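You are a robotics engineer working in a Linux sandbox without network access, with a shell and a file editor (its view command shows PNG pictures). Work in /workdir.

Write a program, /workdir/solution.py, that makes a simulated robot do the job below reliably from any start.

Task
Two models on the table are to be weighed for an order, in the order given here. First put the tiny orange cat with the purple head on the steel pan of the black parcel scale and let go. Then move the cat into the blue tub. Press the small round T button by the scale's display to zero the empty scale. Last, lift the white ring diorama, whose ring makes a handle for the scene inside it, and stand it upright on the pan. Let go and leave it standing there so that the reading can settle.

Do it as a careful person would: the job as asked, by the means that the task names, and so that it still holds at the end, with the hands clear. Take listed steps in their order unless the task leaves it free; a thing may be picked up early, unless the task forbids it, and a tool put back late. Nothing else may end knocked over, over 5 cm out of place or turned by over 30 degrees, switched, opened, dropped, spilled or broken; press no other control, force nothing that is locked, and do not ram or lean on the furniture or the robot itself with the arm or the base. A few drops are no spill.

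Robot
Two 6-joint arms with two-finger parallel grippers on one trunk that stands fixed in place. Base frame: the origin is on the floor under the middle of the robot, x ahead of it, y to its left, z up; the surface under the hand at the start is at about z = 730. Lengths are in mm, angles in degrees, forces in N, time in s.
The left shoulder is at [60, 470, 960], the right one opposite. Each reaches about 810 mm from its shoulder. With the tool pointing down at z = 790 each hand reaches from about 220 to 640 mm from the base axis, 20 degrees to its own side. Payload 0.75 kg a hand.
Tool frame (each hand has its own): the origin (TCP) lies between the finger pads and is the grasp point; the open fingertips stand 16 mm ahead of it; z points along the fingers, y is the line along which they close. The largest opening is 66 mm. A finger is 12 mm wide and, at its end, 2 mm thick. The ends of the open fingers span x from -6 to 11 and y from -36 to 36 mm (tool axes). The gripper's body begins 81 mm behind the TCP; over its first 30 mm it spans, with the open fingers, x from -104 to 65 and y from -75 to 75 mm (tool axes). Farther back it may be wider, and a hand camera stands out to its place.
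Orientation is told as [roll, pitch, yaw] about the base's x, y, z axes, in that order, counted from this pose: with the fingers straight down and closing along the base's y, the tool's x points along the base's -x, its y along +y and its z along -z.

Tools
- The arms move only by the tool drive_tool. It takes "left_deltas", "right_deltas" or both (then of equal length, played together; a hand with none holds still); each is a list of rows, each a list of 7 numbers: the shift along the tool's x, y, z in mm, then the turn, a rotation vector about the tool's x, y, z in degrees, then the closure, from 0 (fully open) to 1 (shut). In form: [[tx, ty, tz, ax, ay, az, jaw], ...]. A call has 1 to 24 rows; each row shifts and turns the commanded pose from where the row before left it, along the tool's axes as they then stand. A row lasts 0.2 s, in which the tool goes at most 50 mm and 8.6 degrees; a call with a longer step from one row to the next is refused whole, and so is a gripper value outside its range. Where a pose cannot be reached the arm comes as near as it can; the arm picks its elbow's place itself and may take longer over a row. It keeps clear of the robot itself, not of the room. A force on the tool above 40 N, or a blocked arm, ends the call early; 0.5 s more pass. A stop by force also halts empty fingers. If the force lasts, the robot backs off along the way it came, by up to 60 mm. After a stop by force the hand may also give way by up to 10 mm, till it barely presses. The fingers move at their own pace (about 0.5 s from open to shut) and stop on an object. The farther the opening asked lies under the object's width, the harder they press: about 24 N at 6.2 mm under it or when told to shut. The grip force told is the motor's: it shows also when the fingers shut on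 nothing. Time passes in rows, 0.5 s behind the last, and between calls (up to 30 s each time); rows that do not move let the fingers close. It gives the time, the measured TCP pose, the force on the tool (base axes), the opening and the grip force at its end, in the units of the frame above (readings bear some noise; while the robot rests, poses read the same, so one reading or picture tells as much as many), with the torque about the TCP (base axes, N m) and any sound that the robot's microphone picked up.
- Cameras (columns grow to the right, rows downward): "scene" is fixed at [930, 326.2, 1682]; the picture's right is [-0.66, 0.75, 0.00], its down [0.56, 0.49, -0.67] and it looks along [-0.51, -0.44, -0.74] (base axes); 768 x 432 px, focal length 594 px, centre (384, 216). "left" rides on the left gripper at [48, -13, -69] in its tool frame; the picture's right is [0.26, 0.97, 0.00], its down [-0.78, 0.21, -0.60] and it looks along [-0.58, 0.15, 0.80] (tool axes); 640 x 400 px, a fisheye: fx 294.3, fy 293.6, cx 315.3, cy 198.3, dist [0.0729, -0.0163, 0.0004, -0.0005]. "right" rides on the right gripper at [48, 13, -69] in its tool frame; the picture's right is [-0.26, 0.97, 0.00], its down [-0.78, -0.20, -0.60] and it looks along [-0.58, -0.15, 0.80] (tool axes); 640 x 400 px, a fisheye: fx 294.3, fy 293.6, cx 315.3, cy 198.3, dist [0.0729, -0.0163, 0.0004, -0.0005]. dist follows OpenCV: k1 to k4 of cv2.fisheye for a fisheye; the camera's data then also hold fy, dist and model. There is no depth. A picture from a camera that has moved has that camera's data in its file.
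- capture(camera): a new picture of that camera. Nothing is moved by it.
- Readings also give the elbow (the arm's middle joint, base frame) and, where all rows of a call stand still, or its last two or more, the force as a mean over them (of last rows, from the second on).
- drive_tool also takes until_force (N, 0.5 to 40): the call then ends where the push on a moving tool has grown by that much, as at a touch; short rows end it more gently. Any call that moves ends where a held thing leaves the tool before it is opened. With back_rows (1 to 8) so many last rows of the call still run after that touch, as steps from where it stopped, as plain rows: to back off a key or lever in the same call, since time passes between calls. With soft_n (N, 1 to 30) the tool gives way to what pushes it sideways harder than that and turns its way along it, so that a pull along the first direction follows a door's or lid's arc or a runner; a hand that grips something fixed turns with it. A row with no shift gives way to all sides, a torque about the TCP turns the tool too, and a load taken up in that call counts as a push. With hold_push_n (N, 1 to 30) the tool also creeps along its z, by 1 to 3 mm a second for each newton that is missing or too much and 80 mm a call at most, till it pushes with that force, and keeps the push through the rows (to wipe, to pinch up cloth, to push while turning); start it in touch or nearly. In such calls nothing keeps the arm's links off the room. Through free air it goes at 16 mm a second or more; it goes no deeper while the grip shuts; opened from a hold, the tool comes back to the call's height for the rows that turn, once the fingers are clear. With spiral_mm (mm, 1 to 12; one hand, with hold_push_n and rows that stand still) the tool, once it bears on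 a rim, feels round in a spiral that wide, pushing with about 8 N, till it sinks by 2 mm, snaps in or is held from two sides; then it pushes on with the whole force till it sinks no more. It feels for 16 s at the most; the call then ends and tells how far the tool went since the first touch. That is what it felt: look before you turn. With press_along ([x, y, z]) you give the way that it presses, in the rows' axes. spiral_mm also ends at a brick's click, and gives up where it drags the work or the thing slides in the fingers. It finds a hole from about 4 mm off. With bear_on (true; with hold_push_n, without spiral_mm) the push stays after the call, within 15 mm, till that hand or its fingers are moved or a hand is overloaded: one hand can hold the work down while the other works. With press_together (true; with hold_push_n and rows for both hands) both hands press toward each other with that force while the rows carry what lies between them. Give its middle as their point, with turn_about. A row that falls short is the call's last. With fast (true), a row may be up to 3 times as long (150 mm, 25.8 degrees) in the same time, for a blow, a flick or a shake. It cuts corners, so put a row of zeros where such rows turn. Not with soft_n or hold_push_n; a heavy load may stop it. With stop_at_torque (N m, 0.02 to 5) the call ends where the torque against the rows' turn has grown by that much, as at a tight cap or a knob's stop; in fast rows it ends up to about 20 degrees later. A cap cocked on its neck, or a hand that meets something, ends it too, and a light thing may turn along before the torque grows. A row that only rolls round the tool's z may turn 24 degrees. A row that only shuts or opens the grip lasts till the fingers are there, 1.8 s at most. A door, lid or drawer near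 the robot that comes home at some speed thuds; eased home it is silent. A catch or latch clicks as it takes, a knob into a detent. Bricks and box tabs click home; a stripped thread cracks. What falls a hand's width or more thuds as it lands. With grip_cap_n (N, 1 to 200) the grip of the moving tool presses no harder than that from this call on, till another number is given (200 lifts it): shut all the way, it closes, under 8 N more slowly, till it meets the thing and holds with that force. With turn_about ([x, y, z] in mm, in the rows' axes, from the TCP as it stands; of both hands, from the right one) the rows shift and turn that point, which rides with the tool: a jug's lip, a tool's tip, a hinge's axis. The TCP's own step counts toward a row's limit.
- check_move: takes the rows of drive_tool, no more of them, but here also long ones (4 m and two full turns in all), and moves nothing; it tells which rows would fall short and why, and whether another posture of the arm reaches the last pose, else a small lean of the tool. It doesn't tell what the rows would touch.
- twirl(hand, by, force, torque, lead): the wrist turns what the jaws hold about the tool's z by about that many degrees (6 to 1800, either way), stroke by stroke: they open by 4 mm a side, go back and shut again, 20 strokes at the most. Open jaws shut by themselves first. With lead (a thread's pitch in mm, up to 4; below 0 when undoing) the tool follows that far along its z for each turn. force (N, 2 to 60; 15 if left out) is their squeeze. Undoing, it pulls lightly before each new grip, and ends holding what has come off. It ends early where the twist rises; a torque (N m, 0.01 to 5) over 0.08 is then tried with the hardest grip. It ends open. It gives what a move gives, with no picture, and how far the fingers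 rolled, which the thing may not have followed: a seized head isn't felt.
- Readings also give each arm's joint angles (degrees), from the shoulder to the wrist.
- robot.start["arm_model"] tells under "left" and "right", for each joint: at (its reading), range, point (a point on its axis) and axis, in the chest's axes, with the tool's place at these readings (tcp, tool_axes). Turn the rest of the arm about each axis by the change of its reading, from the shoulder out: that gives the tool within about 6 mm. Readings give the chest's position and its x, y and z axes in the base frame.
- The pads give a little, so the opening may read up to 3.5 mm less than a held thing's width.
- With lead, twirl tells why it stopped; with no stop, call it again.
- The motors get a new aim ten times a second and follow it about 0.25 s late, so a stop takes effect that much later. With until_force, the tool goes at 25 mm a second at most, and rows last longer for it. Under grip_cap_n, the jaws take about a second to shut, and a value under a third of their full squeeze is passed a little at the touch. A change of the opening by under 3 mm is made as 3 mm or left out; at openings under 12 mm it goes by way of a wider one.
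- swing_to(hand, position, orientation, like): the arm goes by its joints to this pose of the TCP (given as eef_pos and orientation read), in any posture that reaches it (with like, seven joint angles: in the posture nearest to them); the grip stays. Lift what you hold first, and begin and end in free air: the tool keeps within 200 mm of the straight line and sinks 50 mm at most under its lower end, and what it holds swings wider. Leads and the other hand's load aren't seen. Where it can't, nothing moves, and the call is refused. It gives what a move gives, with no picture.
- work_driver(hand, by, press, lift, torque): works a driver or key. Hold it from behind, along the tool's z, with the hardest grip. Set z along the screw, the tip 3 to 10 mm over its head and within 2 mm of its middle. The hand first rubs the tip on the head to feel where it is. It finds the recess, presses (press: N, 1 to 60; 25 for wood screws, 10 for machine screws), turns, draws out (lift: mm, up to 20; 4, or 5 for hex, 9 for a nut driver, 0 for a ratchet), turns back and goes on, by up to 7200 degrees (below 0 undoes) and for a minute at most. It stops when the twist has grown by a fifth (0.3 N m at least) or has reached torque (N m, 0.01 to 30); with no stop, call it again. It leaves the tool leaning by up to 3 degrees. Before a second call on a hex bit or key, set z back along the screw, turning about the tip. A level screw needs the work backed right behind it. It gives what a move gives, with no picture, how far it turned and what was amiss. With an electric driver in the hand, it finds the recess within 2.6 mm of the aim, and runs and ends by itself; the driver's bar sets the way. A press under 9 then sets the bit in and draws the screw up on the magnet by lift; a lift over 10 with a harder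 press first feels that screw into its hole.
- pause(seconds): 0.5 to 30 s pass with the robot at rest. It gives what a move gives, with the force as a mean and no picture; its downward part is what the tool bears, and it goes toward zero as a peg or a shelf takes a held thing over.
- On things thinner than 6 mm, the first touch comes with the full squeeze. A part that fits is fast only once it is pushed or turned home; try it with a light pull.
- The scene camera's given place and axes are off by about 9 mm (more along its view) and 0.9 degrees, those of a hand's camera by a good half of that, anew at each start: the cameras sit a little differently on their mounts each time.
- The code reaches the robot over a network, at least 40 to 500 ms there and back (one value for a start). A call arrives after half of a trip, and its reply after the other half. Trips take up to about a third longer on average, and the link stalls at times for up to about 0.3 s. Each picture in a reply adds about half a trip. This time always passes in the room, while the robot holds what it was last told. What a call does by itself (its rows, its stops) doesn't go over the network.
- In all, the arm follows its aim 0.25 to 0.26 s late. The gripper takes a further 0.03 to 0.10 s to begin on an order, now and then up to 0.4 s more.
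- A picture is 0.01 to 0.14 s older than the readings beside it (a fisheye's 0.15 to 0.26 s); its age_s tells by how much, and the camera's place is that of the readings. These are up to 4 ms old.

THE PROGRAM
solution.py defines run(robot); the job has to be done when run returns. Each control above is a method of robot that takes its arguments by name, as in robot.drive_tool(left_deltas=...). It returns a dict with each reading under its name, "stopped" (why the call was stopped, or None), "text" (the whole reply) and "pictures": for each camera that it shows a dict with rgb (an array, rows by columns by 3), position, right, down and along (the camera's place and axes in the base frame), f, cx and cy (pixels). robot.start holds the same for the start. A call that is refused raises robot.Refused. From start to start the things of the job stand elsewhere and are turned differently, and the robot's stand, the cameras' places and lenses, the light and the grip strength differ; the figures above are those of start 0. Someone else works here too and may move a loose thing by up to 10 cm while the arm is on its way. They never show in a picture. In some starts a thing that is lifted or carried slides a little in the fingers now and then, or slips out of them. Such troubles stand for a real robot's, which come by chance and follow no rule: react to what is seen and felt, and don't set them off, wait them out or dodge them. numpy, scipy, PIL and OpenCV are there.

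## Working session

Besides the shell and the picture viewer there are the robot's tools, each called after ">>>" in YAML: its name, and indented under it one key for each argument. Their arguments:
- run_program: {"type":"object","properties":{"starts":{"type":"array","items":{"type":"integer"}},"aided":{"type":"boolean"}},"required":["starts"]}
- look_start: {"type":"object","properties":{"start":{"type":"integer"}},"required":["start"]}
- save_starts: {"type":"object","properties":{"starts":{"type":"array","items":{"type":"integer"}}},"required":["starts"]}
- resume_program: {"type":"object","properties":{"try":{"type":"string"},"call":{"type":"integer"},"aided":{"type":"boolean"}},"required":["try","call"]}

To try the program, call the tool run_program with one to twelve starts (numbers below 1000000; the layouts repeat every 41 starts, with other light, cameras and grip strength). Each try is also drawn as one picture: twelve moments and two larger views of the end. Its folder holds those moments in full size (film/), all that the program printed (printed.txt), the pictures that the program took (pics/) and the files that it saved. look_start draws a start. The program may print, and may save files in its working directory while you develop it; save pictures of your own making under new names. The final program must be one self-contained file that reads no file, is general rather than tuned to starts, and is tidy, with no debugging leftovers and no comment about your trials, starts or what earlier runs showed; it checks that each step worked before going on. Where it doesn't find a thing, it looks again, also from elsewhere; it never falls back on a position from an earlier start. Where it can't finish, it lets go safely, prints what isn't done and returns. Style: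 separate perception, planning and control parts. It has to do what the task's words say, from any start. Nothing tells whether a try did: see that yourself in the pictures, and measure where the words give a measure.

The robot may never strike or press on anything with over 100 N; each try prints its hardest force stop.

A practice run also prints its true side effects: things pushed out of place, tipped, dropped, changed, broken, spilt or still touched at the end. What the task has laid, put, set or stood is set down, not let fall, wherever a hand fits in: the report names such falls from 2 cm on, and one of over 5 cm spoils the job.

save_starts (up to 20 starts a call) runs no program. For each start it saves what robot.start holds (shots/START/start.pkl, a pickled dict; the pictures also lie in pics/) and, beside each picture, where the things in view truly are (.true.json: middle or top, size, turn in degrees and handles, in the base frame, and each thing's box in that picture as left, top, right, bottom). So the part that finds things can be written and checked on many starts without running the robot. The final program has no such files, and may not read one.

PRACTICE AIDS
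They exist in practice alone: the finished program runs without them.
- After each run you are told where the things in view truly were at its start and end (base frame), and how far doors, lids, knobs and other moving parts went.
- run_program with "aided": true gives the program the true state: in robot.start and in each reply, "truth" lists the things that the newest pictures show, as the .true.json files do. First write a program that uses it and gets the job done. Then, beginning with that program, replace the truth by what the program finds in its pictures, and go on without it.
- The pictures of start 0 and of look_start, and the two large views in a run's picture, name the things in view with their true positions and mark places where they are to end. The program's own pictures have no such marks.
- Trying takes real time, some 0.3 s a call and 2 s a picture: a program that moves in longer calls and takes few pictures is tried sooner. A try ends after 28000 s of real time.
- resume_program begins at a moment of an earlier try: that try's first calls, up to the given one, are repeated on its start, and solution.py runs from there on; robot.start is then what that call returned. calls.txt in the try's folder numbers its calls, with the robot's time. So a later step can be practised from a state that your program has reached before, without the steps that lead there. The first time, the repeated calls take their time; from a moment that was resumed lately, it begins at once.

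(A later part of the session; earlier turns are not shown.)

```bash
cd /workdir && cat src/d_planning.py | head -300
```

```text
# ======================================================================================
# Planning: bodies and clearance
# ======================================================================================

STAND_FRONT, STAND_BELOW_SHOULDER = 185.0, 125.0


class Spheres(namedtuple("Spheres", "centre radius touching")):
    """A body as spheres. The touching ones are meant to come close to the surface under them."""

    @staticmethod
    def of(centres, radius, touching=False):
        centres = np.reshape(centres, (-1, 3)).astype(float)
        return Spheres(centres, np.full(len(centres), float(radius)), np.full(len(centres), touching))

    @staticmethod
    def join(parts):
        return Spheres(*(np.concatenate(column) for column in zip(*parts)))

    def placed(self, pose):
        return self._replace(centre=pose.apply(self.centre))


def hand_spheres(side, opening):
    parts, camera_y = [], 13 if side == "right" else -13
    for depth in (1.3, 6, 13, 22, 33, 46, 62):
        radius = (FINGER_TIP_THICKNESS + (FINGER_FLARE_Y[1] - FINGER_FLARE_Y[0]) * depth) / 2
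        back, front = (FINGER_TIP_X[i] + FINGER_FLARE_X[i] * depth for i in (0, 1))
        across = opening / 2 + FINGER_FLARE_Y[0] * depth + radius
        centres = grid_of([back + radius, front - radius], [-across, across], [FINGER_TIP_Z - depth])
        parts.append(Spheres.of(centres, radius, touching=depth < 30))
    knuckle = opening / 2 + 20
    return Spheres.join(parts + [
        Spheres.of(grid_of([-14, 14], [-knuckle, knuckle], [-55]), 16),
        Spheres.of(grid_of([-13, 13], [-60, -30, 0, 30, 60], [-80]), 17),
        Spheres.of([[52, camera_y, -76], [36, camera_y, -82]], 15),
        Spheres.of([[-84, -8, -96], [-84, 8, -96], [-50, 0, -104]], 27),
        Spheres.of(grid_of([0], [0], [-110, -135, -160, -185, -210]), 35)])


def ring_spheres():
    band = RING_MIDDLE + (RING_RADIUS - 8) * rot_y(np.arange(-135, 136, 15) * DEG)[..., 2]
    foot = grid_of([-51, -17, 17, 51], [-28, 0, 28], [4])
    return Spheres.join([Spheres.of(band + [0, side * (RING_HALF_WIDTH - 8), 0], 9) for side in (-1, 1)]
                        + [Spheres.of(foot, 4, touching=True)])


def box_distance(points, half):
    beyond = np.abs(points) - half
    return np.linalg.norm(np.maximum(beyond, 0), axis=-1) + np.minimum(beyond.max(-1), 0)


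def ring_distance(points):
    """With some room to spare, since the ring topples easily."""
    radial = np.hypot(points[..., 0], points[..., 2] - RING_MIDDLE[2])
    disc = box_distance(np.stack([radial, points[..., 1]], -1), [RING_RADIUS, RING_HALF_WIDTH + 4])
    return np.minimum(disc, box_distance(points - RING_FOOT_HALF[2] * UP, RING_FOOT_HALF))


def tub_wall_distance(points):
    height = np.clip(points[..., 2:], 0, TUB_HEIGHT)
    half = TUB_HALF - TUB_CORNER - TUB_TAPER * (1 - height / TUB_HEIGHT)
    wall = np.abs(box_distance(points[..., :2], half) - TUB_CORNER + 1.5) - 1.5
    return np.hypot(np.maximum(wall, 0), points[..., 2] - height[..., 0])


def scale_distance(points):
    return box_distance(points - SCALE_HEIGHT / 2 * UP, np.append(SCALE_HALF, SCALE_HEIGHT / 2))


class Room:
    """Everything that a hand has to keep clear of."""

    def __init__(self, things, ground, spheres, floor, stand_top):
        self.frames = {name: pose.inverse() for name, pose in things.items()}
        self.ground, self.spheres, self.floor, self.stand_top = ground, spheres, floor, stand_top

    def above_surfaces(self, points, touching):
        height = np.where(touching, np.inf, points[:, 2] - self.floor)
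        if "scale" in self.frames:
            on_top = touching & (points[:, 2] > TABLE_Z + SCALE_HEIGHT)
            height = np.minimum(height, np.where(on_top, np.inf, scale_distance(self.frames["scale"].apply(points))))
        return height

    def from_obstacles(self, points):
        stand = np.hypot(np.maximum(points[:, 0] - STAND_FRONT, 0), np.maximum(points[:, 2] - self.stand_top, 0))
        gaps = [stand, self.ground.clutter_distance(points)]
        gaps += [distance(self.frames[name].apply(points))
                 for name, distance in (("ring", ring_distance), ("tub", tub_wall_distance)) if name in self.frames]
        gaps += [np.linalg.norm(points - centre, axis=1) - radius for centre, radius, _ in zip(*self.spheres)]
        return np.min(gaps, axis=0)

    def clearance(self, centres, body, may_touch):
        """The least gap of a body, for each set of places of its spheres."""
        points, shape = centres.reshape(-1, 3), centres.shape[:-1]
        touching = np.broadcast_to(body.touching & may_touch, shape).ravel()
        gaps = np.minimum(self.above_surfaces(points, touching), self.from_obstacles(points))
        return (gaps.reshape(shape) - body.radius).min(-1)


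class Mover:
    """One arm with its true joint offsets, its fingers and its load, in a room.
    `shunned` lists postures at which something went wrong."""

    FOREARM = Spheres.of(grid_of([0], [0], np.arange(0, 290, 36)), 36)

    def __init__(self, side, chain, offsets, room, opening, load, shunned):
        self.side, self.chain, self.offsets, self.room, self.shunned = side, chain, offsets, room, shunned
        self.hand = Spheres.join([hand_spheres(side, opening)] + ([load] if load else []))
        self.body = Spheres.join([self.hand, self.FOREARM])

    def solve(self, tool, bend):
        """Joint readings that bring the tool to these true poses, and their slack."""
        true = self.chain.solve(tool.shifted(-self.offsets.base), bend)
        q = true - self.offsets.joints
        return q, np.minimum(self.chain.slack(q), self.chain.slack(true))

    def tool(self, q):
        return self.chain.tool(q + self.offsets.joints).shifted(self.offsets.base)

    def centres(self, q):
        fore, _, tool = self.chain.links(q + self.offsets.joints)
        return np.concatenate([tool.apply(self.hand.centre), fore.apply(self.FOREARM.centre)], -2) + self.offsets.base

    def clearance(self, q, may_touch=False):
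        return np.concatenate([np.zeros(0)] + [self.room.clearance(self.centres(q[i:i + 1000]), self.body, may_touch)
                                               for i in range(0, len(q), 1000)])


# ======================================================================================
# Planning: paths
# ======================================================================================

TRAVEL_MARGINS = (24.0, 15.0, 8.0)
JOINT_REACHES = np.array([550.0, 550.0, 400.0, 150.0, 200.0, 100.0])


def tool_turn(azimuth, tilt):
    """A tool whose fingers close level and lean from straight down towards the azimuth."""
    return rot_z(azimuth) @ rot_y(-np.asarray(tilt)) @ TOOL_DOWN


def azimuth_and_tilt(rot):
    azimuth = np.arctan2(-rot[..., 0, 1], rot[..., 1, 1])
    ahead = rot[..., 0, 2] * np.cos(azimuth) + rot[..., 1, 2] * np.sin(azimuth)
    return azimuth, np.arctan2(ahead, -rot[..., 2, 2])


def sweep(change):
    """About how far the arm's parts travel for a change of the joints."""
    return np.linalg.norm(change * JOINT_REACHES, axis=-1)


def legs_of(path, longest):
    """A path cut into pieces of about equal length, each without its starting posture."""
    dense = np.vstack([np.linspace(a, b, int(sweep(b - a) / 10) + 2)[1:] for a, b in zip(path, path[1:])])
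    return np.array_split(dense, int(np.ceil(10 * len(dense) / longest)))


def way_points(mover, start, goal, count, steady, rng):
    """Random postures around the way from start to goal. Steady ones keep the tool's tilt."""
    share = rng.uniform(-0.25, 1.25, (count, 1)).clip(0, 1)
    between = mover.tool(start + share * (goal - start))
    ends = mover.tool(np.array([start, goal]))
    azimuth, tilt = azimuth_and_tilt(between.rot)[0], azimuth_and_tilt(ends.rot)[1]
    tilt = tilt[0] + share[:, 0] * (tilt[1] - tilt[0])
    wander = rng.uniform(0, 1, count)
    azimuth = azimuth + wander * rng.normal(0, 35 * DEG, count)
    if not steady:
        tilt = tilt + wander * rng.normal(0, 20 * DEG, count)
    pos = ends.pos[0] + share * (ends.pos[1] - ends.pos[0])
    pos[:, :2] += wander[:, None] * rng.normal(0, 90, (count, 2))
    pos[:, 2] += rng.uniform(0, 1, count) * np.maximum(TABLE_Z + 330 - pos[:, 2], 60)
    q, slack = mover.solve(Pose(tool_turn(azimuth, tilt), pos), rng.choice(np.sign([start[4], goal[4]]), count))
    return q[(slack > 0) & (q[:, 2] > min(start[2], goal[2], 35 * DEG) - 3 * DEG)]


def find_path(mover, start, goal, rng, upright=None, over_table=False):
    """Postures from start to goal whose straight joint moves stay clear, or None.
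    `upright` is a direction in the tool's frame that has to stay vertical."""
    ends = np.array([start, goal])
    end_gaps = mover.clearance(ends)

    def free(q, margin):
        near_ends = np.maximum(end_gaps, 0)[:, None] - 1.5 + 0.12 * sweep(q - ends[:, None])
        good = mover.clearance(q) >= np.minimum(margin, near_ends.min(0))
        if upright is not None:
            good &= mover.tool(q).rot[:, 2] @ upright > np.cos(9 * DEG)
        return good

    for margin in TRAVEL_MARGINS:
        nodes = way_points(mover, start, goal, 900, upright is not None, rng)
        nodes = np.vstack([ends, nodes[free(nodes, margin)][:160]])
        length = sweep(nodes[:, None] - nodes) + 40
        if over_table:
            outside = mover.room.ground.beyond_table(mover.tool(nodes).pos).clip(0, 40)
            length *= 1 + (outside[:, None] + outside) / 20
        checked = set()
        while len(checked) < 350:
            cost, before = dijkstra(length, indices=1, return_predecessors=True)
            if not np.isfinite(cost[0]):
                break
            route = [0]
            while route[-1] != 1:
                route.append(before[route[-1]])
            for a, b in zip(route, route[1:]):
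                if (a, b) not in checked:
                    checked.add((a, b))
                    steps = int(sweep(nodes[b] - nodes[a]) / 12) + 3
                    if not free(np.linspace(nodes[a], nodes[b], steps), margin).all():
                        length[a, b] = length[b, a] = 0
                        break
            else:
                return nodes[route]
    return None


# ======================================================================================
# Planning: where and how to take a thing and to set it down
# ======================================================================================

HOVER = 50.0
LEAST_CLEARANCE = 5.0
FINGER_MIDDLE_X = 3.8
AZIMUTHS = np.arange(-180, 180, 10) * DEG

# hold(tilts) gives the tool's poses in the frame of the thing, which stands at its origin.
Handling = namedtuple("Handling", "hold tilts body opening widths lift keep_upright")
Spots = namedtuple("Spots", "place cost")
Transfer = namedtuple("Transfer", "side source goal cost")


class Stops(namedtuple("Stops", "spot place tilt q cost")):
    """Ways to hold a thing at a place (x, y, z, azimuth of the tool), with the arm's posture."""

    def pick(self, index):
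        return Stops(*(column[index] for column in self))


def cat_hold(tilt):
    """The belly between the pads, as low as the finger tips may go."""
    turn, in_tool = tool_turn(0.0, tilt), np.array([FINGER_MIDDLE_X, 0, FINGER_TIP_Z - 6])
    corners = grid_of(FINGER_TIP_X, [0], [FINGER_TIP_Z]) - in_tool
    lowest = (turn[..., 2, :] @ corners.T).min(-1)
    return Pose(turn, (4.0 - lowest)[..., None] * UP - turn @ in_tool)


def ring_hold(tilt):
    """The top of the band between the pads, across its width."""
    turn, in_tool = tool_turn(0.0, tilt), np.array([FINGER_MIDDLE_X - 1, 0, 0])
    return Pose(turn, RING_MIDDLE + (RING_RADIUS - RING_WALL / 2) * UP - turn @ in_tool)


def button_hold(tilt):
    """The middle of the shut finger tips on the button."""
    turn = tool_turn(0.0, tilt)
    return Pose(turn, -turn @ np.array([np.mean(FINGER_TIP_X), 0, FINGER_TIP_Z]))


HANDLING = {
    "cat": Handling(cat_hold, np.arange(-30, 51, 5) * DEG, Spheres.of([0, 0, 12], 12, touching=True),
                    opening=48.0, widths=(8.0, 30.0), lift=50.0, keep_upright=False),
    "ring": Handling(ring_hold, np.arange(-55, 66, 5) * DEG, ring_spheres(),
                     opening=FULL_OPENING, widths=(36.0, 52.0), lift=32.0, keep_upright=True),
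    "button": Handling(button_hold, np.arange(-20, 21, 10) * DEG, Spheres.of([0, 0, 4], 4, touching=True),
                       opening=FULL_OPENING, widths=None, lift=HOVER, keep_upright=False)}


def spots_around(frame, offsets, azimuths, cost):
    """Places (x, y, z, azimuth): each offset in a thing's frame with each azimuth."""
    points = np.repeat(frame.apply(offsets), len(azimuths), 0)
    return Spots(np.column_stack([points, np.tile(azimuths, len(offsets))]), np.repeat(cost, len(azimuths)))


def pan_spots_for_cat(scale):
    offsets = grid_of(np.arange(-40, 41, 20), np.arange(-42, 43, 14), [0])
    return spots_around(scale, PAN_MIDDLE + offsets, AZIMUTHS, (offsets ** 2).sum(1) / 28 ** 2)


def pan_spots_for_ring(scale):
    offsets = grid_of([-8, 0, 8], [-14, -7, 0, 7, 14], [0])
    spots = spots_around(scale, PAN_MIDDLE + offsets, AZIMUTHS, (offsets ** 2).sum(1) / 8 ** 2)
    foot = (scale.inverse() @ standing(spots.place)).apply(grid_of([-1, 1], [-1, 1], [0]) * RING_FOOT_HALF)
    inside = (np.abs(foot - PAN_MIDDLE)[..., :2] < PAN_HALF - 3).all((1, 2))
    return Spots(spots.place[inside], spots.cost[inside])


def tub_spots(tub):
    """On the tub's floor or, where the hand doesn't fit that deep, as little above it as can be."""
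    offsets = grid_of(np.arange(-54, 55, 18), np.arange(-88, 89, 22), [0, 7, 14, 20, 26, 32])
    cost = offsets[:, 2] + np.maximum(offsets[:, 2] - 14, 0) * 3 + (offsets[:, :2] ** 2).sum(1) / 60 ** 2
    return spots_around(tub, offsets + TUB_FLOOR * UP, AZIMUTHS, cost)


def posture_cost(q, slack):
    """Twisted wrists, joints near their limits and a straight wrist cost something. So does a
    stretched arm, in which the joints' friction reads as a large force."""
    twist = (q[:, 3] / (70 * DEG)) ** 2 + (q[:, 5] / (130 * DEG)) ** 2
```

```bash
cd /workdir && cat src/d_planning.py | tail -n +301
```

```text
    shortfalls = [3 - slack / (2 * DEG), 2 - np.abs(q[:, 4]) / (12 * DEG), (46 * DEG - q[:, 2]) / (5 * DEG)]
    return twist + (np.maximum(shortfalls, 0) ** 2).sum(0)


def rate_stops(mover, handling, spots, tilts, along_fingers):
    """The ways in which a hand can hold a thing at the spots and rise from there, best first.
    With `along_fingers` it also has room to come in that way."""
    fits = mover.room.clearance(standing(spots.place).apply(handling.body.centre), handling.body, may_touch=True)
    index, tilt, bend = grid_of(np.flatnonzero(fits > LEAST_CLEARANCE), tilts, [-1, 1]).T
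    index = index.astype(int)
    tool = standing(spots.place[index]) @ handling.hold(tilt)
    q, slack = mover.solve(tool, bend)
    cost, strain = spots.cost[index] + (tilt / (22 * DEG)) ** 2, posture_cost(q, slack)
    for posture in mover.shunned:
        cost += 15 * np.exp(-(sweep(q - posture) / 90) ** 2)
    alive = np.argsort(np.where(slack > 0, cost + strain, np.inf))[:min((slack > 0).sum(), 30000)]
    legs = [tool.shifted(share * handling.lift * UP) for share in (0, 0.5, 1)]
    legs += [tool.backed(share * HOVER) for share in (0.5, 1) if along_fingers]
    gap = fits[index]
    for leg in legs:
        there, slack = mover.solve(leg.pick(alive), bend[alive])
        gap[alive] = np.minimum(gap[alive], mover.clearance(there, may_touch=True))
        strain[alive] = np.maximum(strain[alive], posture_cost(there, slack))
        alive = alive[(gap[alive] > LEAST_CLEARANCE) & (slack > 0) & (np.abs(there - q[alive]).max(1) < 30 * DEG)]
    cost += strain + 0.12 * np.maximum(20 - gap, 0) ** 2
    alive = alive[np.argsort(cost[alive])]
    return Stops(index[alive], spots.place[index[alive]], tilt[alive], q[alive], cost[alive])


def plan_transfers(mover, handling, sources, goals):
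    """For each tilt the best way for one arm to take a thing from its source to a goal."""
    taken = rate_stops(mover, handling, sources, handling.tilts, along_fingers=True)
    set_down = rate_stops(mover, handling, goals, np.unique(taken.tilt), along_fingers=False)
    plans = []
    for tilt in np.unique(set_down.tilt):
        a, b = (np.flatnonzero(stops.tilt == tilt)[:200] for stops in (taken, set_down))
        total = taken.cost[a, None] + set_down.cost[b] + sweep(taken.q[a, None] - set_down.q[b]) / 150
        i, j = np.unravel_index(total.argmin(), total.shape)
        plans.append(Transfer(mover.side, taken.pick(a[i]), set_down.pick(b[j]), total.min()))
    return plans


def relay_spots(movers, handling, spots, goals):
    """The spots from which some arm can bring the thing on to a goal, with the cost of that."""
    onward = np.full(len(spots.cost), np.inf)
    for mover in movers:
        set_down = rate_stops(mover, handling, goals, handling.tilts, along_fingers=False)
        tilts, first = np.unique(set_down.tilt, return_index=True)
        taken = rate_stops(mover, handling, spots, tilts, along_fingers=True)
        np.minimum.at(onward, taken.spot, taken.cost + set_down.cost[first][np.searchsorted(tilts, taken.tilt)])
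    alike = onward.reshape(-1, 2, len(AZIMUTHS) // 2)
    onward = np.broadcast_to(alike.min(1 if handling.keep_upright else (1, 2), keepdims=True), alike.shape).ravel()
    return Spots(spots.place[np.isfinite(onward)], onward[np.isfinite(onward)])


# ======================================================================================
# Planning: with what is known at the moment
# ======================================================================================

TALLEST_THING = 205.0
RELAY_COST, AWKWARD_COST = 15.0, 30.0

# A tool pose in the frame of a thing (None: the base), so that it follows what is learnt of that thing.
Aim = namedtuple("Aim", "side anchor tool bend")
# A thing in a hand. `relay` holds the spots on the table that it is bound for, if it can't go straight to its goal.
Load = namedtuple("Load", "name side tilt body outline relay")
Grip = namedtuple("Grip", "aim load")


class Planner:
    def __init__(self, sight, arms):
        self.sight, self.arms, self.rng = sight, arms, np.random.default_rng(0)
        self.floor, self.shunned = TABLE_Z + TALLEST_THING, {side: [] for side in SIDES}

    def trust_map(self):
        """Until now the hands kept above everything that might stand on the table."""
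        self.floor = TABLE_Z

    def shun(self, aim):
        self.shunned[aim.side].append(self.posture(aim))

    def mover(self, side, opening, load=None, without=None, with_other_arm=False):
        sight, spheres = self.sight, [Spheres.of([], 0)]
        things = {name: sight.pose(name) for name in ("scale", "ring", "tub") if sight.knows(name) and name != without}
        if sight.knows("cat") and without != "cat":
            spheres.append(Spheres.of(sight.belief["cat"], 12))
        if with_other_arm:
            other, = set(SIDES) - {side}
            idle = self.mover(other, FULL_OPENING)
            bulky = idle.body.radius > 12
            spheres.append(Spheres(idle.centres(self.arms[other].q)[bulky], idle.body.radius[bulky] + 15,
                                   idle.body.touching[bulky]))
        chain = self.arms[side].chain
        ground = sight.ground if self.floor > TABLE_Z else sight.mapped_ground()
        room = Room(things, ground, Spheres.join(spheres), self.floor, chain.shoulder[2] - STAND_BELOW_SHOULDER)
        return Mover(side, chain, sight.belief.offsets(side), room, opening, load and load.body, self.shunned[side])

    def _frame(self, anchor):
        return self.sight.pose(anchor) if anchor else standing([0, 0, 0, 0])

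    def aim(self, side, anchor, name, stop):
        tool = standing(stop.place) @ HANDLING[name].hold(np.array(stop.tilt))
        return Aim(side, anchor, self._frame(anchor).inverse() @ tool, np.sign(stop.q[4]))

    def aim_here(self, side):
        q, offsets = self.arms[side].q, self.sight.belief.offsets(side)
        tool = self.arms[side].chain.tool(q + offsets.joints).shifted(offsets.base)
        return Aim(side, None, tool, np.sign(q[4] + offsets.joints[4]))

    def posture(self, aim, up=0.0, back=0.0):
        tool, offsets = (self._frame(aim.anchor) @ aim.tool).backed(back), self.sight.belief.offsets(aim.side)
        return self.arms[aim.side].chain.solve(tool.shifted(up * UP - offsets.base), aim.bend) - offsets.joints

    def rest_posture(self, side):
        chain = self.arms[side].chain
        return chain.solve(Pose(tool_turn(0.0, 15 * DEG), chain.shoulder * [1, 0.96, 1] + [280, 0, 70]), 1)

    def path(self, side, goal, load=None, start=None):
        arm = self.arms[side]
        mover = self.mover(side, arm.opening, load, without=load and load.name, with_other_arm=start is None)
        upright = HANDLING[load.name].hold(np.array(load.tilt)).rot[2] if load and HANDLING[load.name].keep_upright else None
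        return find_path(mover, arm.q if start is None else start, goal, self.rng, upright, over_table=bool(load))

    def way_out(self, side, load=None):
        """A short move that gives a hand more room if it is close to something, else None."""
        arm, here = self.arms[side], self.aim_here(side)
        mover = self.mover(side, arm.opening, load, without=load and load.name)
        if mover.clearance(arm.q[None])[0] > TRAVEL_MARGINS[-1]:
            return None
        ways = [np.linspace(arm.q, self.posture(here, up, back), 6)[1:] for up, back in ((45, 0), (25, 25), (0, 45))]
        return max(ways, key=lambda way: mover.clearance(way).clip(None, 20).sum() - sweep(way[-1] - arm.q) / 20)

    def view(self, side, target, distances, count=5000):
        """A posture from which a hand's camera sees a point from a new side, with the table all round it."""
        rng, mount, arm = self.rng, self.sight.belief.mount(side), self.arms[side]
        mover = self.mover(side, FULL_OPENING, with_other_arm=True)
        turn = tool_turn(rng.uniform(-np.pi, np.pi, count), rng.uniform(-25, 45, count) * DEG)
        line = (turn @ mount.rot @ unit(rng.uniform([-0.4, -0.4, 1], [0.4, -0.1, 1], (count, 3)))[..., None])[..., 0]
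        eye = target - line * rng.uniform(*distances, (count, 1))
        q, slack = mover.solve(Pose(turn, eye - turn @ mount.pos), 1)
        alive = np.flatnonzero(slack > 0)
        alive = alive[mover.clearance(q[alive]) > TRAVEL_MARGINS[0]]
        if not alive.size:
            return None
        q, slack, turn, line, eye = q[alive], slack[alive], turn[alive], line[alive], eye[alive]
        on_the_way = np.linspace(target - 45 * line, eye, 30)
        blocked = mover.room.from_obstacles(on_the_way.reshape(-1, 3)).reshape(30, -1).min(0) < 4
        rays = Pose(turn @ mount.rot, 0 * eye).apply(unit(grid_of([-0.6, 0, 0.6], [-0.4, 0, 0.4], [1])))
        ground = eye[:, None] + rays * (eye[:, None, 2:] - TABLE_Z) / np.maximum(-rays[..., 2:], 1e-3)
        earlier = unit(target - np.reshape(self.sight.eyes[side], (-1, 3)))
        sameness = np.exp((line @ earlier.T - 1) / (22 * DEG) ** 2).sum(1)
        cost = (posture_cost(q, slack) + sweep(q - arm.q) / 400 + 20 * blocked + 6 * sameness
                + 4 * (1 - in_work_area(ground).mean(1)) + np.linalg.norm(eye - target, axis=1) / 150)
        return q[cost.argmin()]

    def table_spots(self):
        """Places on the table where a thing may be put down in between."""
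        points = grid_of(np.arange(250, 661, 30), np.arange(-250, 251, 30), [TABLE_Z])
        points = points[(self.sight.ground.beyond_table(points) < -25) & (self.sight.level(points) == TABLE_Z)]
        return spots_around(self._frame(None), points, AZIMUTHS, np.zeros(len(points)))

    @staticmethod
    def _load(name, side, tilt, relay):
        in_tool = HANDLING[name].hold(np.array(tilt)).inverse()
        outline = HULLS.get(name, grid_of([-14, 14], [-14, 14], [-6, CAT_HEIGHT]))
        return Load(name, side, tilt, HANDLING[name].body.placed(in_tool), in_tool.apply(outline), relay)

    def pick_up(self, name, goals):
        """The best grip with which to bring a thing to one of the goals, or None. Where no hand can
        do that with ease, the thing may first go to a spot from which it can be taken in another way."""
        movers, plans = self._transfers(name, goals, None)
        if min((cost for cost, _, _ in plans), default=np.inf) > AWKWARD_COST:
            relay = relay_spots(movers, HANDLING[name], self.table_spots(), goals)
            plans += self._transfers(name, relay._replace(cost=relay.cost + RELAY_COST), relay)[1]
        return self._first_with_path(name, plans)

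    def pick_up_to_put_aside(self, name, goals):
        """The best grip with which to take a thing out of the others' way, still in reach of its goals, or None."""
        movers = [self.mover(side, HANDLING[name].opening, without=name) for side in SIDES]
        spots = relay_spots(movers, HANDLING[name], self.table_spots(), goals)
        crowding = sum(np.exp(-(np.linalg.norm(spots.place[:, :3] - pose.pos, axis=1) / 190) ** 2)
                       for pose in self.sight.places().values())
        spots = spots._replace(cost=spots.cost + 100 * crowding)
        return self._first_with_path(name, self._transfers(name, spots, spots)[1])

    def _transfers(self, name, goals, relay):
        handling, pose = HANDLING[name], self.sight.pose(name)
        azimuths = pose.yaw + np.array([0, np.pi])
        if name == "cat":
            lengthwise = np.add.outer(azimuths, np.arange(-20, 21, 10) * DEG).ravel()
            azimuths = AZIMUTHS if self.sight.cat_is_upright() else lengthwise
        sources = spots_around(pose, np.zeros((1, 3)), azimuths, [0])
        movers = [self.mover(side, handling.opening, without=name) for side in SIDES]
        return movers, [(plan.cost, plan, relay) for mover in movers for plan in plan_transfers(mover, handling, sources, goals)]

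    def _first_with_path(self, name, plans):
        for _, plan, relay in sorted(plans, key=lambda entry: entry[0])[:8]:
            aims = [self.aim(plan.side, name, name, stop) for stop in (plan.source, plan.goal)]
            start, goal = (self.posture(aim, up=HANDLING[name].lift) for aim in aims)
            load = self._load(name, plan.side, plan.source.tilt, relay)
            if self.path(plan.side, goal, load, start) is not None:
                return Grip(aims[0], load)
        return None

    def set_down(self, load, anchor, spots):
        """The aim at which to let go of a load, its height over the surface and the path there, or None."""
        handling = HANDLING[load.name]
        mover = self.mover(load.side, handling.opening, without=load.name)
        stops = rate_stops(mover, handling, spots, [load.tilt], along_fingers=False)
        ranking = np.argsort(stops.cost + sweep(stops.q - self.arms[load.side].q) / 150)
        for stop in map(stops.pick, ranking[:4]):
            aim = self.aim(load.side, anchor, load.name, stop)
            path = self.path(load.side, self.posture(aim, up=handling.lift), load)
            if path is not None:
                return aim, stop.place[2] - self.sight.level(stop.place[:3]), path
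        return None

    def press(self):
        """The aim at which a hand's shut fingers touch the button, or None."""
        handling = HANDLING["button"]
        spots = spots_around(self.sight.pose("scale"), BUTTON_TOP[None], AZIMUTHS, [0])
        options = [(side, rate_stops(self.mover(side, handling.opening), handling, spots, handling.tilts, True))
                   for side in SIDES]
        options = [(side, stops.pick(0)) for side, stops in options if stops.cost.size]
        if not options:
            return None
        side, stop = min(options, key=lambda option: option[1].cost + (option[1].tilt / (6 * DEG)) ** 2)
        return self.aim(side, "scale", "button", stop)
```

```bash
cd /workdir && cat src/e_control.py src/f_job.py
```

```text
# ======================================================================================
# Control
# ======================================================================================

class Setback(Exception):
    """Something didn't work out, though another try may."""


class Displaced(Setback):
    """A thing is no longer where the plan had it."""


FREE_PACE, LOADED_PACE, CAREFUL_PACE = 45.0, 26.0, 10.0
FEELING_STEP = 3.0


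class Arm:
    """Drives one arm along joint paths. Friction leaves each joint short of its command, by a lag that
    depends on the way it last moved. The arm learns these lags and leads its commands by them."""

    FIRST_LAGS = np.array([[-0.15, 0.2, -0.4, -0.4, -0.3, -0.4], [0.15, 2.2, 0.5, 0.4, 0.4, 0.4]]) * DEG
    LARGEST_LAGS = np.array([1.0, 4.5, 2.5, 2.5, 2.5, 2.5]) * DEG
    LAG_GAIN = 15.0
    PACE_WEIGHTS = np.array([600.0, 600.0, 500.0, 330.0, 330.0, 330.0])
    ROWS_A_CALL, ROW_SHIFT, ROW_TURN = 24, 45.0, 8 * DEG
    HELD_UP = 4.0

    def __init__(self, robot, side, chain):
        self.robot, self.side, self.chain = robot, side, chain
        self.lags, self.command, self.closure, self.clicks = self.FIRST_LAGS.copy(), None, 0.0, 0
        self._read(robot.start)

    def _read(self, reply):
        self.reply, self.opening = reply, reply[self.side + "_grip_width"]
        self.clicks += "click" in str(reply.get("heard"))
        self.q = self.chain.angles(reply[self.side + "_joint angles"])
        if abs(self.q[4]) > self.chain.WRIST_BEND[0]:
            self.q += wrap(self.chain.solve(tool_reading(reply, self.side), np.sign(self.q[4])) - self.q)

    def _lag_scale(self, q):
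        """The shoulder's lag grows with the arm's reach."""
        reach = np.linalg.norm((self.chain.links(q)[1].pos - self.chain.shoulder)[:2])
        return np.array([1, max(reach / 380, 0.6), 1, 1, 1, 1])

    def _drive(self, rows, **options):
        for start in range(0, len(rows), self.ROWS_A_CALL):
            self._read(self.robot.drive_tool(**{self.side + "_deltas": rows[start:start + self.ROWS_A_CALL]}, **options))
            if self.reply["stopped"]:
                self.command = None
                raise Setback(self.reply["stopped"])

    def _still(self, count):
        return [[0.0] * 6 + [self.closure]] * count

    def _take_command(self):
        """Rows are steps from the commanded pose; where that isn't known, this sets it to where the arm is."""
        command = self.q - self.lags.mean(0) * self._lag_scale(self.q)
        tool = self.chain.tool(command)
        orientation = Rotation.from_matrix(tool.rot @ TOOL_DOWN).as_euler("xyz", degrees=True)
        try:
            self._read(self.robot.swing_to(hand=self.side, position=tool.pos.tolist(), orientation=orientation.tolist(),
                                           like=self.reply[self.side + "_joint angles"]))
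        except self.robot.Refused:
            command = self.q
        self.command = command

    def _rows_to(self, command):
        step = self.chain.tool(self.command).inverse() @ self.chain.tool(command)
        turn = vector_of_rot(step.rot)
        if np.linalg.norm(step.pos) > self.ROW_SHIFT or np.linalg.norm(turn) > self.ROW_TURN:
            return self._rows_to((self.command + command) / 2) + self._rows_to(command)
        self.command = command
        return [[*step.pos.tolist(), *(turn / DEG).tolist(), self.closure]]

    def follow(self, path, pace):
        """Moves through the postures, gently at both ends, at up to `pace` mm a row."""
        if self.command is None:
            self._take_command()
        path = np.vstack([self.q, path])
        along = np.append(0, np.cumsum(np.linalg.norm(np.diff(path, axis=0) * self.PACE_WEIGHTS, axis=1)))
        share = np.linspace(0, 1, int(1.6 * along[-1] / pace) + 2)
        eased = along[-1] * (share - 0.6 * np.sin(2 * np.pi * share) / (2 * np.pi))
        postures = np.transpose([np.interp(eased, along, joint) for joint in path.T])
        lag, rows = (self.q - self.command) / self._lag_scale(self.q), []
        for before, q in zip(postures, postures[1:]):
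            lag = np.clip(np.clip(lag, *self.lags) - self.LAG_GAIN * (q - before), *self.lags)
            rows += self._rows_to(q - lag * self._lag_scale(q))
        self._drive(rows + self._still(3))
        if np.linalg.norm(self.chain.tool(self.q).pos - self.chain.tool(path[-1]).pos) > 40:
            self.command = None
            raise Setback("the arm fell short of its path")
        self._learn(lag)

    def _learn(self, intended):
        actual = np.clip((self.q - self.command) / self._lag_scale(self.q), -self.LARGEST_LAGS, self.LARGEST_LAGS)
        self.lags = np.where(self.lags == intended, actual, self.lags)
        self.lags = np.array([np.minimum(self.lags[0], actual), np.maximum(self.lags[1], actual)])

    def miss(self, q):
        error = self.chain.tool(q).inverse() @ self.chain.tool(self.q)
        return np.hypot(np.linalg.norm(error.pos), 60 * np.linalg.norm(vector_of_rot(error.rot)))

    def settle(self, q, tolerance):
        """Corrects the joints that are noticeably off until the tool is near enough to a posture."""
        for _ in range(4):
            if self.miss(q) > tolerance:
                self.follow(np.where(np.abs(q - self.q) * JOINT_REACHES > 0.35, q, self.q), CAREFUL_PACE)

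    def lower(self, postures):
        """Goes down step by step until something holds the hand up, then takes the pressure off.
        Tells whether that happened."""
        self.follow(postures[0], CAREFUL_PACE)
        lag, least = postures[0] - self.command, self._height_over(postures[0])
        for q in postures[1:]:
            self._drive(self._rows_to(q - lag) + self._still(2))
            least = min(least, self._height_over(q))
            if self._height_over(q) - least > self.HELD_UP:
                relieved = q + (postures[0] - postures[1]) * 0.8 * (self._height_over(q) - least) / FEELING_STEP
                self._drive(self._rows_to(relieved - lag) + self._still(1))
                return True
        return False

    def _height_over(self, q):
        return self.chain.tool(self.q).pos[2] - self.chain.tool(q).pos[2]

    def grip(self, opening, rows=1):
        """Takes the fingers to an opening in so many steps; at 0 they squeeze whatever is between them."""
        closure = 1 - opening / FULL_OPENING
        if closure != self.closure:
            steps = np.linspace(1 - self.opening / FULL_OPENING, closure, rows + 1)[1:].clip(0, 1)
            self.closure = closure
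            self._drive([[0.0] * 6 + [step] for step in steps.tolist()] + self._still(2))

    def push(self, force):
        """Presses along the fingers for a moment, then draws back."""
        self.command = None
        self._drive(self._still(10), hold_push_n=force)
        self._drive([[0.0, 0.0, -10.0, 0.0, 0.0, 0.0, self.closure]] * 5 + self._still(2))


# ======================================================================================
# The job
# ======================================================================================

# A thing is to be brought to one of the spots on a support; it is there if it stands within `half` of `middle`.
Errand = namedtuple("Errand", "thing support spots middle half")
CAT_TO_PAN = Errand("cat", "scale", pan_spots_for_cat, PAN_MIDDLE[:2], PAN_HALF - 14)
CAT_TO_TUB = Errand("cat", "tub", tub_spots, (0, 0), TUB_HALF - 6)
RING_TO_PAN = Errand("ring", "scale", pan_spots_for_ring, PAN_MIDDLE[:2], (18, 24))

TRIES = 14
LOOK_EVERY = 200.0
HARDEST_PRESS = 27.0
FAR_VIEW, NEAR_VIEW = (280.0, 520.0), (190.0, 420.0)
AIM_HEIGHTS = {"scale": SCALE_HEIGHT, "ring": RING_MIDDLE[2], "tub": TUB_HEIGHT / 2, "cat": CAT_HEIGHT / 2}


class Unfinished(Exception):
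    """A step can't be done."""


class Job:
    def __init__(self, robot):
        start, self.robot = robot.start, robot
        chains = {side: Chain(start["arm_model"][side], np.array(start["chest position"])) for side in SIDES}
        self.arms = {side: Arm(robot, side, chains[side]) for side in SIDES}
        pictures = {camera: self._picture(camera, start) for camera in ("scene", *SIDES)}
        self.sight = Sight(chains, {side: tool_reading(start, side).inverse() @ pictures[side].read_pose for side in SIDES})
        self.planner = Planner(self.sight, self.arms)
        self.load, self.aim, self.ring_was_put_aside = None, None, False
        for picture in pictures.values():
            self.sight.digest(picture)

    # ---- looking

    def _picture(self, camera, reply):
        arm = self.arms.get(camera)
        return Picture(camera, reply["pictures"][camera], arm and arm.q, arm and arm.opening)

    def look(self, camera):
        return self.sight.digest(self._picture(camera, self.robot.capture(camera=camera)), self.load)

    def watch(self, side, name, places):
        """Tells whether a thing is in sight from here. Plans made for the given places end if any has changed."""
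        seen = name in self.look(side) or name in self.look("scene")
        moved = self.sight.moved_since(places)
        if moved:
            raise Displaced("the %s is not where it was" % moved[0])
        return seen

    def look_from_elsewhere(self, side, name, distances, stray=0.0):
        """Takes a picture from a new side, of a thing or, while that isn't known, of some part of the table."""
        rng = self.planner.rng
        if self.sight.knows(name):
            target = self.sight.pose(name).pos + AIM_HEIGHTS[name] * UP + np.append(rng.normal(0, stray, 2), 0)
        else:
            target = np.append(rng.uniform(WORK_AREA[0] + 120, WORK_AREA[1] - 120), TABLE_Z)
        self.make_way_for(side)
        self.arms[side].grip(FULL_OPENING)
        q = self.planner.view(side, target, distances)
        path = None if q is None else self.planner.path(side, q)
        if path is None:
            return []
        self.arms[side].follow(path[1:], FREE_PACE)
        return self.look(side)

    def survey(self):
        """Finds the things, and learns each arm's errors and what else stands on the table."""
        rounds = {"right": ["scale", "ring", "tub", "scale"], "left": ["cat", "ring", "cat", "scale", "cat"]}
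        for side, names in rounds.items():
            for count, name in enumerate(names * 2):
                sightings = sum(cameras.count(side) for cameras in self.sight.sightings.values())
                if count < len(names) or sightings < 7 or not self.sight.finger_fits[side]:
                    self.persist(lambda: self.look_from_elsewhere(side, name, FAR_VIEW) is not None)
        self.planner.trust_map()

    def find(self, name):
        """Makes sure that a hand's camera has seen a thing where it now is."""
        for count in range(12):
            if set(self.sight.sightings[name]) & set(SIDES):
                return
            nearest = self.sight.knows(name) and self.sight.pose(name).pos[1] < 0
            side = SIDES[(nearest + count // 2) % 2]
            if name not in self.look_from_elsewhere(side, name, NEAR_VIEW, stray=25 * max(count - 1, 0)):
                self.look("scene")
            if count == 7 and not self.sight.sightings[name]:
                self.sight.forget(name)
        raise Unfinished("the %s can't be found" % name)

    # ---- moving

    def travel(self, side, path, name, places):
        """Follows a path and keeps an eye on a thing; tells whether that is in sight at the end."""
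        if path is None:
            raise Setback("no clear path was found")
        for leg in legs_of(path, LOOK_EVERY):
            self.arms[side].follow(leg, LOADED_PACE if self.load else FREE_PACE)
            self.check_load()
            seen = self.watch(side, name, places)
        return seen

    def get_clear(self, side):
        way = self.planner.way_out(side, self.load if self.load and self.load.side == side else None)
        if way is not None:
            self.arms[side].follow(way, CAREFUL_PACE)

    def rest(self, side):
        arm, q = self.arms[side], self.planner.rest_posture(side)
        if arm.miss(q) > 40:
            path = self.planner.path(side, q)
            if path is None:
                raise Setback("the %s arm has no clear path to its rest" % side)
            arm.follow(path[1:], FREE_PACE)

    def make_way_for(self, side):
        self.rest(*set(SIDES) - {side})

    def close_in(self, aim, name):
        """Brings an empty hand over its aim and then up to it, correcting by what it sees."""
        arm, planner, places = self.arms[aim.side], self.planner, self.sight.places()
        self.aim = aim
        self.make_way_for(aim.side)
        arm.grip(HANDLING[name].opening)
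        if not self.travel(aim.side, planner.path(aim.side, planner.posture(aim, back=HOVER)), aim.anchor, places):
            self.sight.sightings[aim.anchor] = []
            raise Setback("the %s is not in sight from above it" % aim.anchor)
        arm.settle(planner.posture(aim, back=HOVER), 3.0)
        arm.settle(planner.posture(aim, back=22), 2.0)
        self.watch(aim.side, aim.anchor, places)

    # ---- handling

    def check_load(self):
        if self.load:
            least, most = HANDLING[self.load.name].widths
            if not least < self.arms[self.load.side].opening < most:
                raise Setback("the %s is not between the fingers" % self.load.name)

    def choose_grip(self, errand):
        """A grip on the errand's thing or, if the ring bars the way to that, on the ring."""
        grip = self.planner.pick_up(errand.thing, errand.spots(self.sight.pose(errand.support)))
        if grip is None and errand.thing != "ring" and not self.ring_was_put_aside:
            self.find("ring")
            grip = self.planner.pick_up_to_put_aside("ring", RING_TO_PAN.spots(self.sight.pose("scale")))
        if grip is None:
            self.sight.sightings[errand.thing] = []
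            raise Setback("no grip on the %s was found" % errand.thing)
        return grip

    def take(self, grip):
        aim, load = grip
        name, planner, arm = load.name, self.planner, self.arms[aim.side]
        self.close_in(aim, name)
        arm.settle(planner.posture(aim, back=6), 1.5)
        arm.settle(planner.posture(aim), 1.2)
        lifted = planner.posture(aim, up=HANDLING[name].lift)
        self.load = load
        arm.grip(0, rows=8)
        self.check_load()
        self.aim = None
        arm.follow(lifted, CAREFUL_PACE)
        self.check_load()

    def put(self, errand):
        """Sets the load down where it is bound for or, failing that, on a free part of the table."""
        load, planner, places = self.load, self.planner, self.sight.places()
        options = [(None, load.relay)] if load.relay else []
        if errand and errand.thing == load.name:
            options.append((errand.support, errand.spots(self.sight.pose(errand.support))))
        options.append((None, planner.table_spots()))
        plan = next(filter(None, (planner.set_down(load, *option) for option in options)), None)
        if plan is None:
            raise Setback("no place for the %s was found" % load.name)
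        self.aim, height, path = plan
        self.travel(load.side, path, self.aim.anchor or "scale", places)
        self.arms[load.side].settle(planner.posture(self.aim, up=HANDLING[load.name].lift), 3.0)
        self.let_go(self.aim, np.arange(18, -1 if height > 1 else -16, -FEELING_STEP))

    def let_go(self, aim, heights):
        """Lowers the load by feel, opens the fingers and rises from it."""
        load, planner, arm = self.load, self.planner, self.arms[aim.side]
        handling = HANDLING[load.name]
        arm.lower([planner.posture(aim, up=height) for height in heights])
        self.check_load()
        here = planner.aim_here(aim.side)
        self.drop_from_mind(here)
        arm.grip(handling.opening, rows=5)
        arm.follow(planner.posture(here, up=handling.lift), CAREFUL_PACE)
        self.look(aim.side)

    def drop_from_mind(self, here):
        """Notes that the load has left the hand, and that it should be found under it."""
        load, self.load = self.load, None
        pose = here.tool @ HANDLING[load.name].hold(np.array(load.tilt)).inverse()
        self.sight.expect(load.name, standing([*pose.pos[:2], self.sight.level(pose.pos), pose.yaw]))

    def recover(self):
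        try:
            self.check_load()
        except Setback:
            arm = self.arms[self.load.side]
            opening = HANDLING[self.load.name].opening
            self.drop_from_mind(self.planner.aim_here(arm.side))
            arm.grip(opening)
        for side in SIDES:
            self.get_clear(side)

    def persist(self, attempt, tries=TRIES):
        """Repeats an attempt until it reports success, getting clear after each setback."""
        trouble = None
        for _ in range(tries):
            try:
                if trouble:
                    self.recover()
                trouble = self.aim = None
                if attempt():
                    return
            except (Setback, self.robot.Refused) as setback:
                trouble = setback
                if self.aim and not isinstance(setback, Displaced):
                    self.planner.shun(self.aim)
                print("Trying again:", setback)
        raise Unfinished(str(trouble or "it didn't come out right"))

    # ---- steps

    def bring(self, errand):
        def attempt():
            if self.load is None:
                self.find(errand.support)
                self.find(errand.thing)
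                if self.sight.lies_within(self.sight.pose(errand.thing).pos, errand.support, errand.half, errand.middle):
                    return True
                self.take(self.choose_grip(errand))
                self.ring_was_put_aside |= self.load.name != errand.thing
            self.put(errand)
            return False
        self.persist(attempt)
        self.robot.pause(seconds=2.0)

    def zero_scale(self):
        def attempt():
            self.find("scale")
            aim = self.planner.press()
            if aim is None:
                raise Setback("the button is out of reach")
            arm = self.arms[aim.side]
            self.close_in(aim, "button")
            arm.grip(0)
            arm.settle(self.planner.posture(aim, back=14), 1.5)
            clicks = arm.clicks
            arm.lower([self.planner.posture(aim, back=back) for back in np.arange(6, -16, -FEELING_STEP)])
            if arm.clicks == clicks:
                arm.push(HARDEST_PRESS)
            arm.follow(self.planner.posture(aim, back=HOVER), CAREFUL_PACE)
            arm.grip(FULL_OPENING)
            if arm.clicks == clicks:
                raise Setback("the button didn't click")
            return True
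        self.persist(attempt)

    def withdraw(self):
        """Sets down what a hand still holds and takes both hands away from the table."""
        def attempt():
            if self.load:
                self.put(None)
            for side in SIDES:
                self.get_clear(side)
                self.rest(side)
            return True
        try:
            self.persist(attempt, tries=4)
        except Unfinished:
            if self.load:
                here = self.planner.aim_here(self.load.side)
                self.let_go(here, np.arange(-FEELING_STEP, TABLE_Z - here.tool.pos[2], -FEELING_STEP))
            raise


def run(robot):
    job = Job(robot)
    steps = [("look the table over", job.survey),
             ("put the cat on the pan", lambda: job.bring(CAT_TO_PAN)),
             ("move the cat into the tub", lambda: job.bring(CAT_TO_TUB)),
             ("zero the scale", job.zero_scale),
             ("stand the ring on the pan", lambda: job.bring(RING_TO_PAN))]
    try:
        while steps:
            steps[0][1]()
            steps.pop(0)
    except Unfinished as trouble:
        print("Not done (%s): %s." % (trouble, "; ".join(words for words, _ in steps)))
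    try:
        job.withdraw()
    except (Unfinished, Setback, robot.Refused) as trouble:
        print("The hands could not be taken away (%s)." % trouble)
```

```bash
cd /workdir && cat dev/rec.py dev/lg.py dev/show.py dev/mont.py dev/build.sh dev/ed.py; ls runs/010_start33 runs/010_start33/film
```

```text
# ---- development recorder
import pickle, time, traceback, functools
np.set_printoptions(precision=1, suppress=True, linewidth=220)
_LOG, _NOTES, _T0, _NOW = [], [], time.time(), dict(t=0, n=0, truth={})
def note(*a):
    _NOTES.append("[%d t%.0f] " % (_NOW["n"], _NOW["t"]) + " ".join(map(str, a)))
def _pack(r):
    r = dict(r)
    if r.get("pictures"):
        r["pictures"] = {c: dict(p, rgb=cv2.imencode(".png", np.asarray(p["rgb"]))[1]) for c, p in r["pictures"].items()}
    return r
class _Rec:
    def __init__(s, robot):
        s._r, s.start, s.Refused = robot, robot.start, robot.Refused
        _LOG.append(("start", {}, _pack(robot.start)))
    def __getattr__(s, name):
        def call(**kw):
            _NOW["n"] += 1
            try:
                r = getattr(s._r, name)(**kw)
            except s.Refused as e:
                _LOG.append((name, kw, str(e))); note("REFUSED", name, e); raise
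            _LOG.append((name, kw, _pack(r))); _NOW["t"] = r.get("time_s", _NOW["t"])
            if r.get("stopped"): note("STOPPED", r["stopped"])
            for line in r["text"].splitlines():
                if "sound" in line or "hear" in line: note("SOUND", line)
            if name == "capture": _NOW["truth"] = {t["name"]: t for t in reversed(r.get("truth") or [])}
            return r
        return call
_NAMES = dict(scale="parcel scale", ring="ring diorama", tub="sorting tub", cat="model cat")
def _trace(cls, name, after):
    f = getattr(cls, name)
    @functools.wraps(f)
    def g(s, *a, **k):
        t = time.time()
        try: r = f(s, *a, **k)
        except Setback as e:
            note("setback in", name, e); raise
        note(name, after(s, r, *a, **k), "(%.1fs)" % (time.time() - t) if cls is Planner else "")
        return r
    setattr(cls, name, g)
def _seen(s, r, pic, held=None):
    out = pic.camera + " ff%d" % s.finger_fits.get(pic.camera, 0)
    for n in r:
        t = _NOW["truth"].get(_NAMES[n]); p = s.pose(n)
        out += " %s%s" % (n, "*" if len(s.sightings[n]) == 1 else "")
        out += str(p.pos[:2] - t["centre"][:2]) if t else str(p.pos[:2].round())
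        if n == "cat": out += "" if s.cat_is_upright() else "LYING"
    return out
def _az(pl, aim):
    t = pl._frame(aim.anchor) @ aim.tool
    return "%s pos %s az/tilt %s q %s" % (aim.side, t.pos, np.array(azimuth_and_tilt(t.rot)) / DEG, pl.posture(aim) / DEG)
_trace(Sight, "digest", _seen)
_trace(Arm, "follow", lambda s, r, path, pace: "%s pace %d err %s F %s elbow %.0f w %.1f" % (s.side, pace, s.chain.tool(s.q).pos - s.chain.tool(np.atleast_2d(path)[-1]).pos, np.array(s.reply[s.side + "_wrist_force"]).round(), s.q[2] / DEG, s.opening))
_trace(Arm, "lower", lambda s, r, p: "%s at %.1f of first" % (r, s._height_over(p[0])))
_trace(Arm, "grip", lambda s, r, o, rows=1: "%s %d -> %.1f" % (s.side, o, s.opening))
for _n in ("pick_up", "pick_up_to_put_aside"): _trace(Planner, _n, lambda s, r, n, g: r and n + " " + _az(s, r[0]) + (" RELAY" if r[1].relay else ""))
_trace(Planner, "set_down", lambda s, r, *a: r and _az(s, r[0]) + " height %.0f nodes %d" % (r[1], len(r[2])))
_trace(Planner, "press", lambda s, r: r and _az(s, r))
_trace(Planner, "view", lambda s, r, side, t, d: "%s %s -> %s" % (side, t, None if r is None else r / DEG))
_trace(Planner, "path", lambda s, r, side, *a: "%s %s" % (side, "NONE" if r is None else len(r)))
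_run = run
def run(robot):
    try:
        _run(_Rec(robot))
    except Exception:
        print(traceback.format_exc()[-1500:])
    finally:
        print("calls %d, pictures %d, t %.0f, real %.0f" % (_NOW["n"], sum(c[0] == "capture" for c in _LOG), _NOW["t"], time.time() - _T0))
        if not getattr(robot, "__dict__", {}).get("replay"):
            pickle.dump(_LOG, open("log.pkl", "wb")); open("notes.txt", "w").write("\n".join(_NOTES) + "\n")
_ho = Arm._height_over
def _height_over(s, q):
    r = _ho(s, q)
    if _NOW.get("ho") != _NOW["n"]: _NOW["ho"] = _NOW["n"]; note("   feel over %.1f z %.1f Fz %.1f" % (r, s.chain.tool(s.q).pos[2], s.reply[s.side + "_wrist_force"][2]))
    return r
Arm._height_over = _height_over
import sys,pickle,glob;sys.path[:0]=['dev','.']
from lib import *
np.set_printoptions(precision=1,suppress=True,linewidth=220)
def load(d):
    L=pickle.load(open(glob.glob('runs/'+d+'*/log.pkl')[0] if not d.startswith('runs') else d+'/log.pkl','rb'))
    return L
def unpack(r):
    if isinstance(r,dict) and r.get('pictures'):
        r=dict(r,pictures={c:dict(p,rgb=cv2.imdecode(p['rgb'],1)) for c,p in r['pictures'].items()})
    return r
if __name__=='__main__':
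    L=load(sys.argv[1]);h=sys.argv[2]
    for i in range(int(sys.argv[3]),int(sys.argv[4])+1):
        n,kw,r=L[i]
        if n=='capture' or isinstance(r,str): continue
        print(i,n[:5],len(kw.get(h+'_deltas',[])),np.array(r[h+'_eef_pos']),np.array(r[h+'_joint angles'])[[0,1,3,4,5,6]],np.array(r.get(h+'_mean force',r[h+'_wrist_force'])),np.array(r[h+'_ft_torque'])*10,(r['stopped'] or '')[:18])
import cv2,numpy as np
def overlay(p,edges,pose,z=2,crop=True):
    im=cv2.resize(p.rgb[...,::-1].copy(),None,fx=z,fy=z,interpolation=cv2.INTER_CUBIC)
    hm=cv2.resize(p.hidden,None,fx=z,fy=z,interpolation=cv2.INTER_NEAREST)>0;im[hm,1]=np.minimum(im[hm,1].astype(int)+35,255)
    e=edges.pick(edges.on_outline(pose.inverse().pos));u=(p.project(pose.apply(e.point))+.5)*z-.5
    for a in u: cv2.circle(im,(int(a[0]+.5),int(a[1]+.5)),2,(0,0,255),-1)
    if crop:
        c=(u.min(0)+u.max(0))/2;h=int((u.max(0)-u.min(0)).max()*.58)+5;im=cv2.getRectSubPix(im,(2*h,2*h),tuple(map(float,c)));im=cv2.resize(im,(450,450),interpolation=cv2.INTER_AREA)
    return im
import cv2,sys,numpy as np
def mont(files,out,cols,scale=1.0,labels=None):
    ims=[cv2.imread(f) if isinstance(f,str) else f for f in files]
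    ims=[cv2.resize(i,None,fx=scale,fy=scale,interpolation=cv2.INTER_AREA if scale<1 else cv2.INTER_CUBIC) for i in ims]
    h=max(i.shape[0] for i in ims);w=max(i.shape[1] for i in ims)
    rows=(len(ims)+cols-1)//cols
    M=np.zeros((rows*h,cols*w,3),np.uint8)
    for k,i in enumerate(ims):
        r,c=divmod(k,cols);M[r*h:r*h+i.shape[0],c*w:c*w+i.shape[1]]=i
        if labels: cv2.putText(M,str(labels[k]),(c*w+4,r*h+18),0,0.6,(0,255,0),2)
    cv2.imwrite(out,M)
if __name__=='__main__':
    for a in (1,7):
        rows=[]
        for s in range(a,a+4):
            rows+=[f'shots/{s}/pics/000_{c}.png' for c in ('scene','left','right')]
        mont(rows,f'dev/m{a}.png',3,0.85,[f for f in rows])
cd /workdir; cat src/*.py > lib.py; cp lib.py solution.py
[ "$1" = final ] || cat dev/rec.py >> solution.py
class F:
    def __init__(s,p): s.p='/workdir/src/'+p;s.s=open(s.p).read()
    def rep(s,a,b):
        assert s.s.count(a)==1,(s.s.count(a),a)
        s.s=s.s.replace(a,b);return s
    def cut(s,a,b,new):
        assert s.s.count(a)==1,(s.s.count(a),a)
        i=s.s.index(a);j=s.s.index(b,i+1) if b else len(s.s);s.s=s.s[:i]+new+s.s[j:];return s
    def __enter__(s): return s
    def __exit__(s,t,*a):
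        if t is None: open(s.p,'w').write(s.s)
runs/010_start33:
calls.txt
film
film.png
log.pkl
notes.txt
pics
printed.txt
solution.py

runs/010_start33/film:
00_0s.png
01_53s.png
02_104s.png
03_160s.png
04_236s.png
05_319s.png
06_465s.png
07_612s.png
08_705s.png
09_734s.png
10_784s.png
11_817s.png
```

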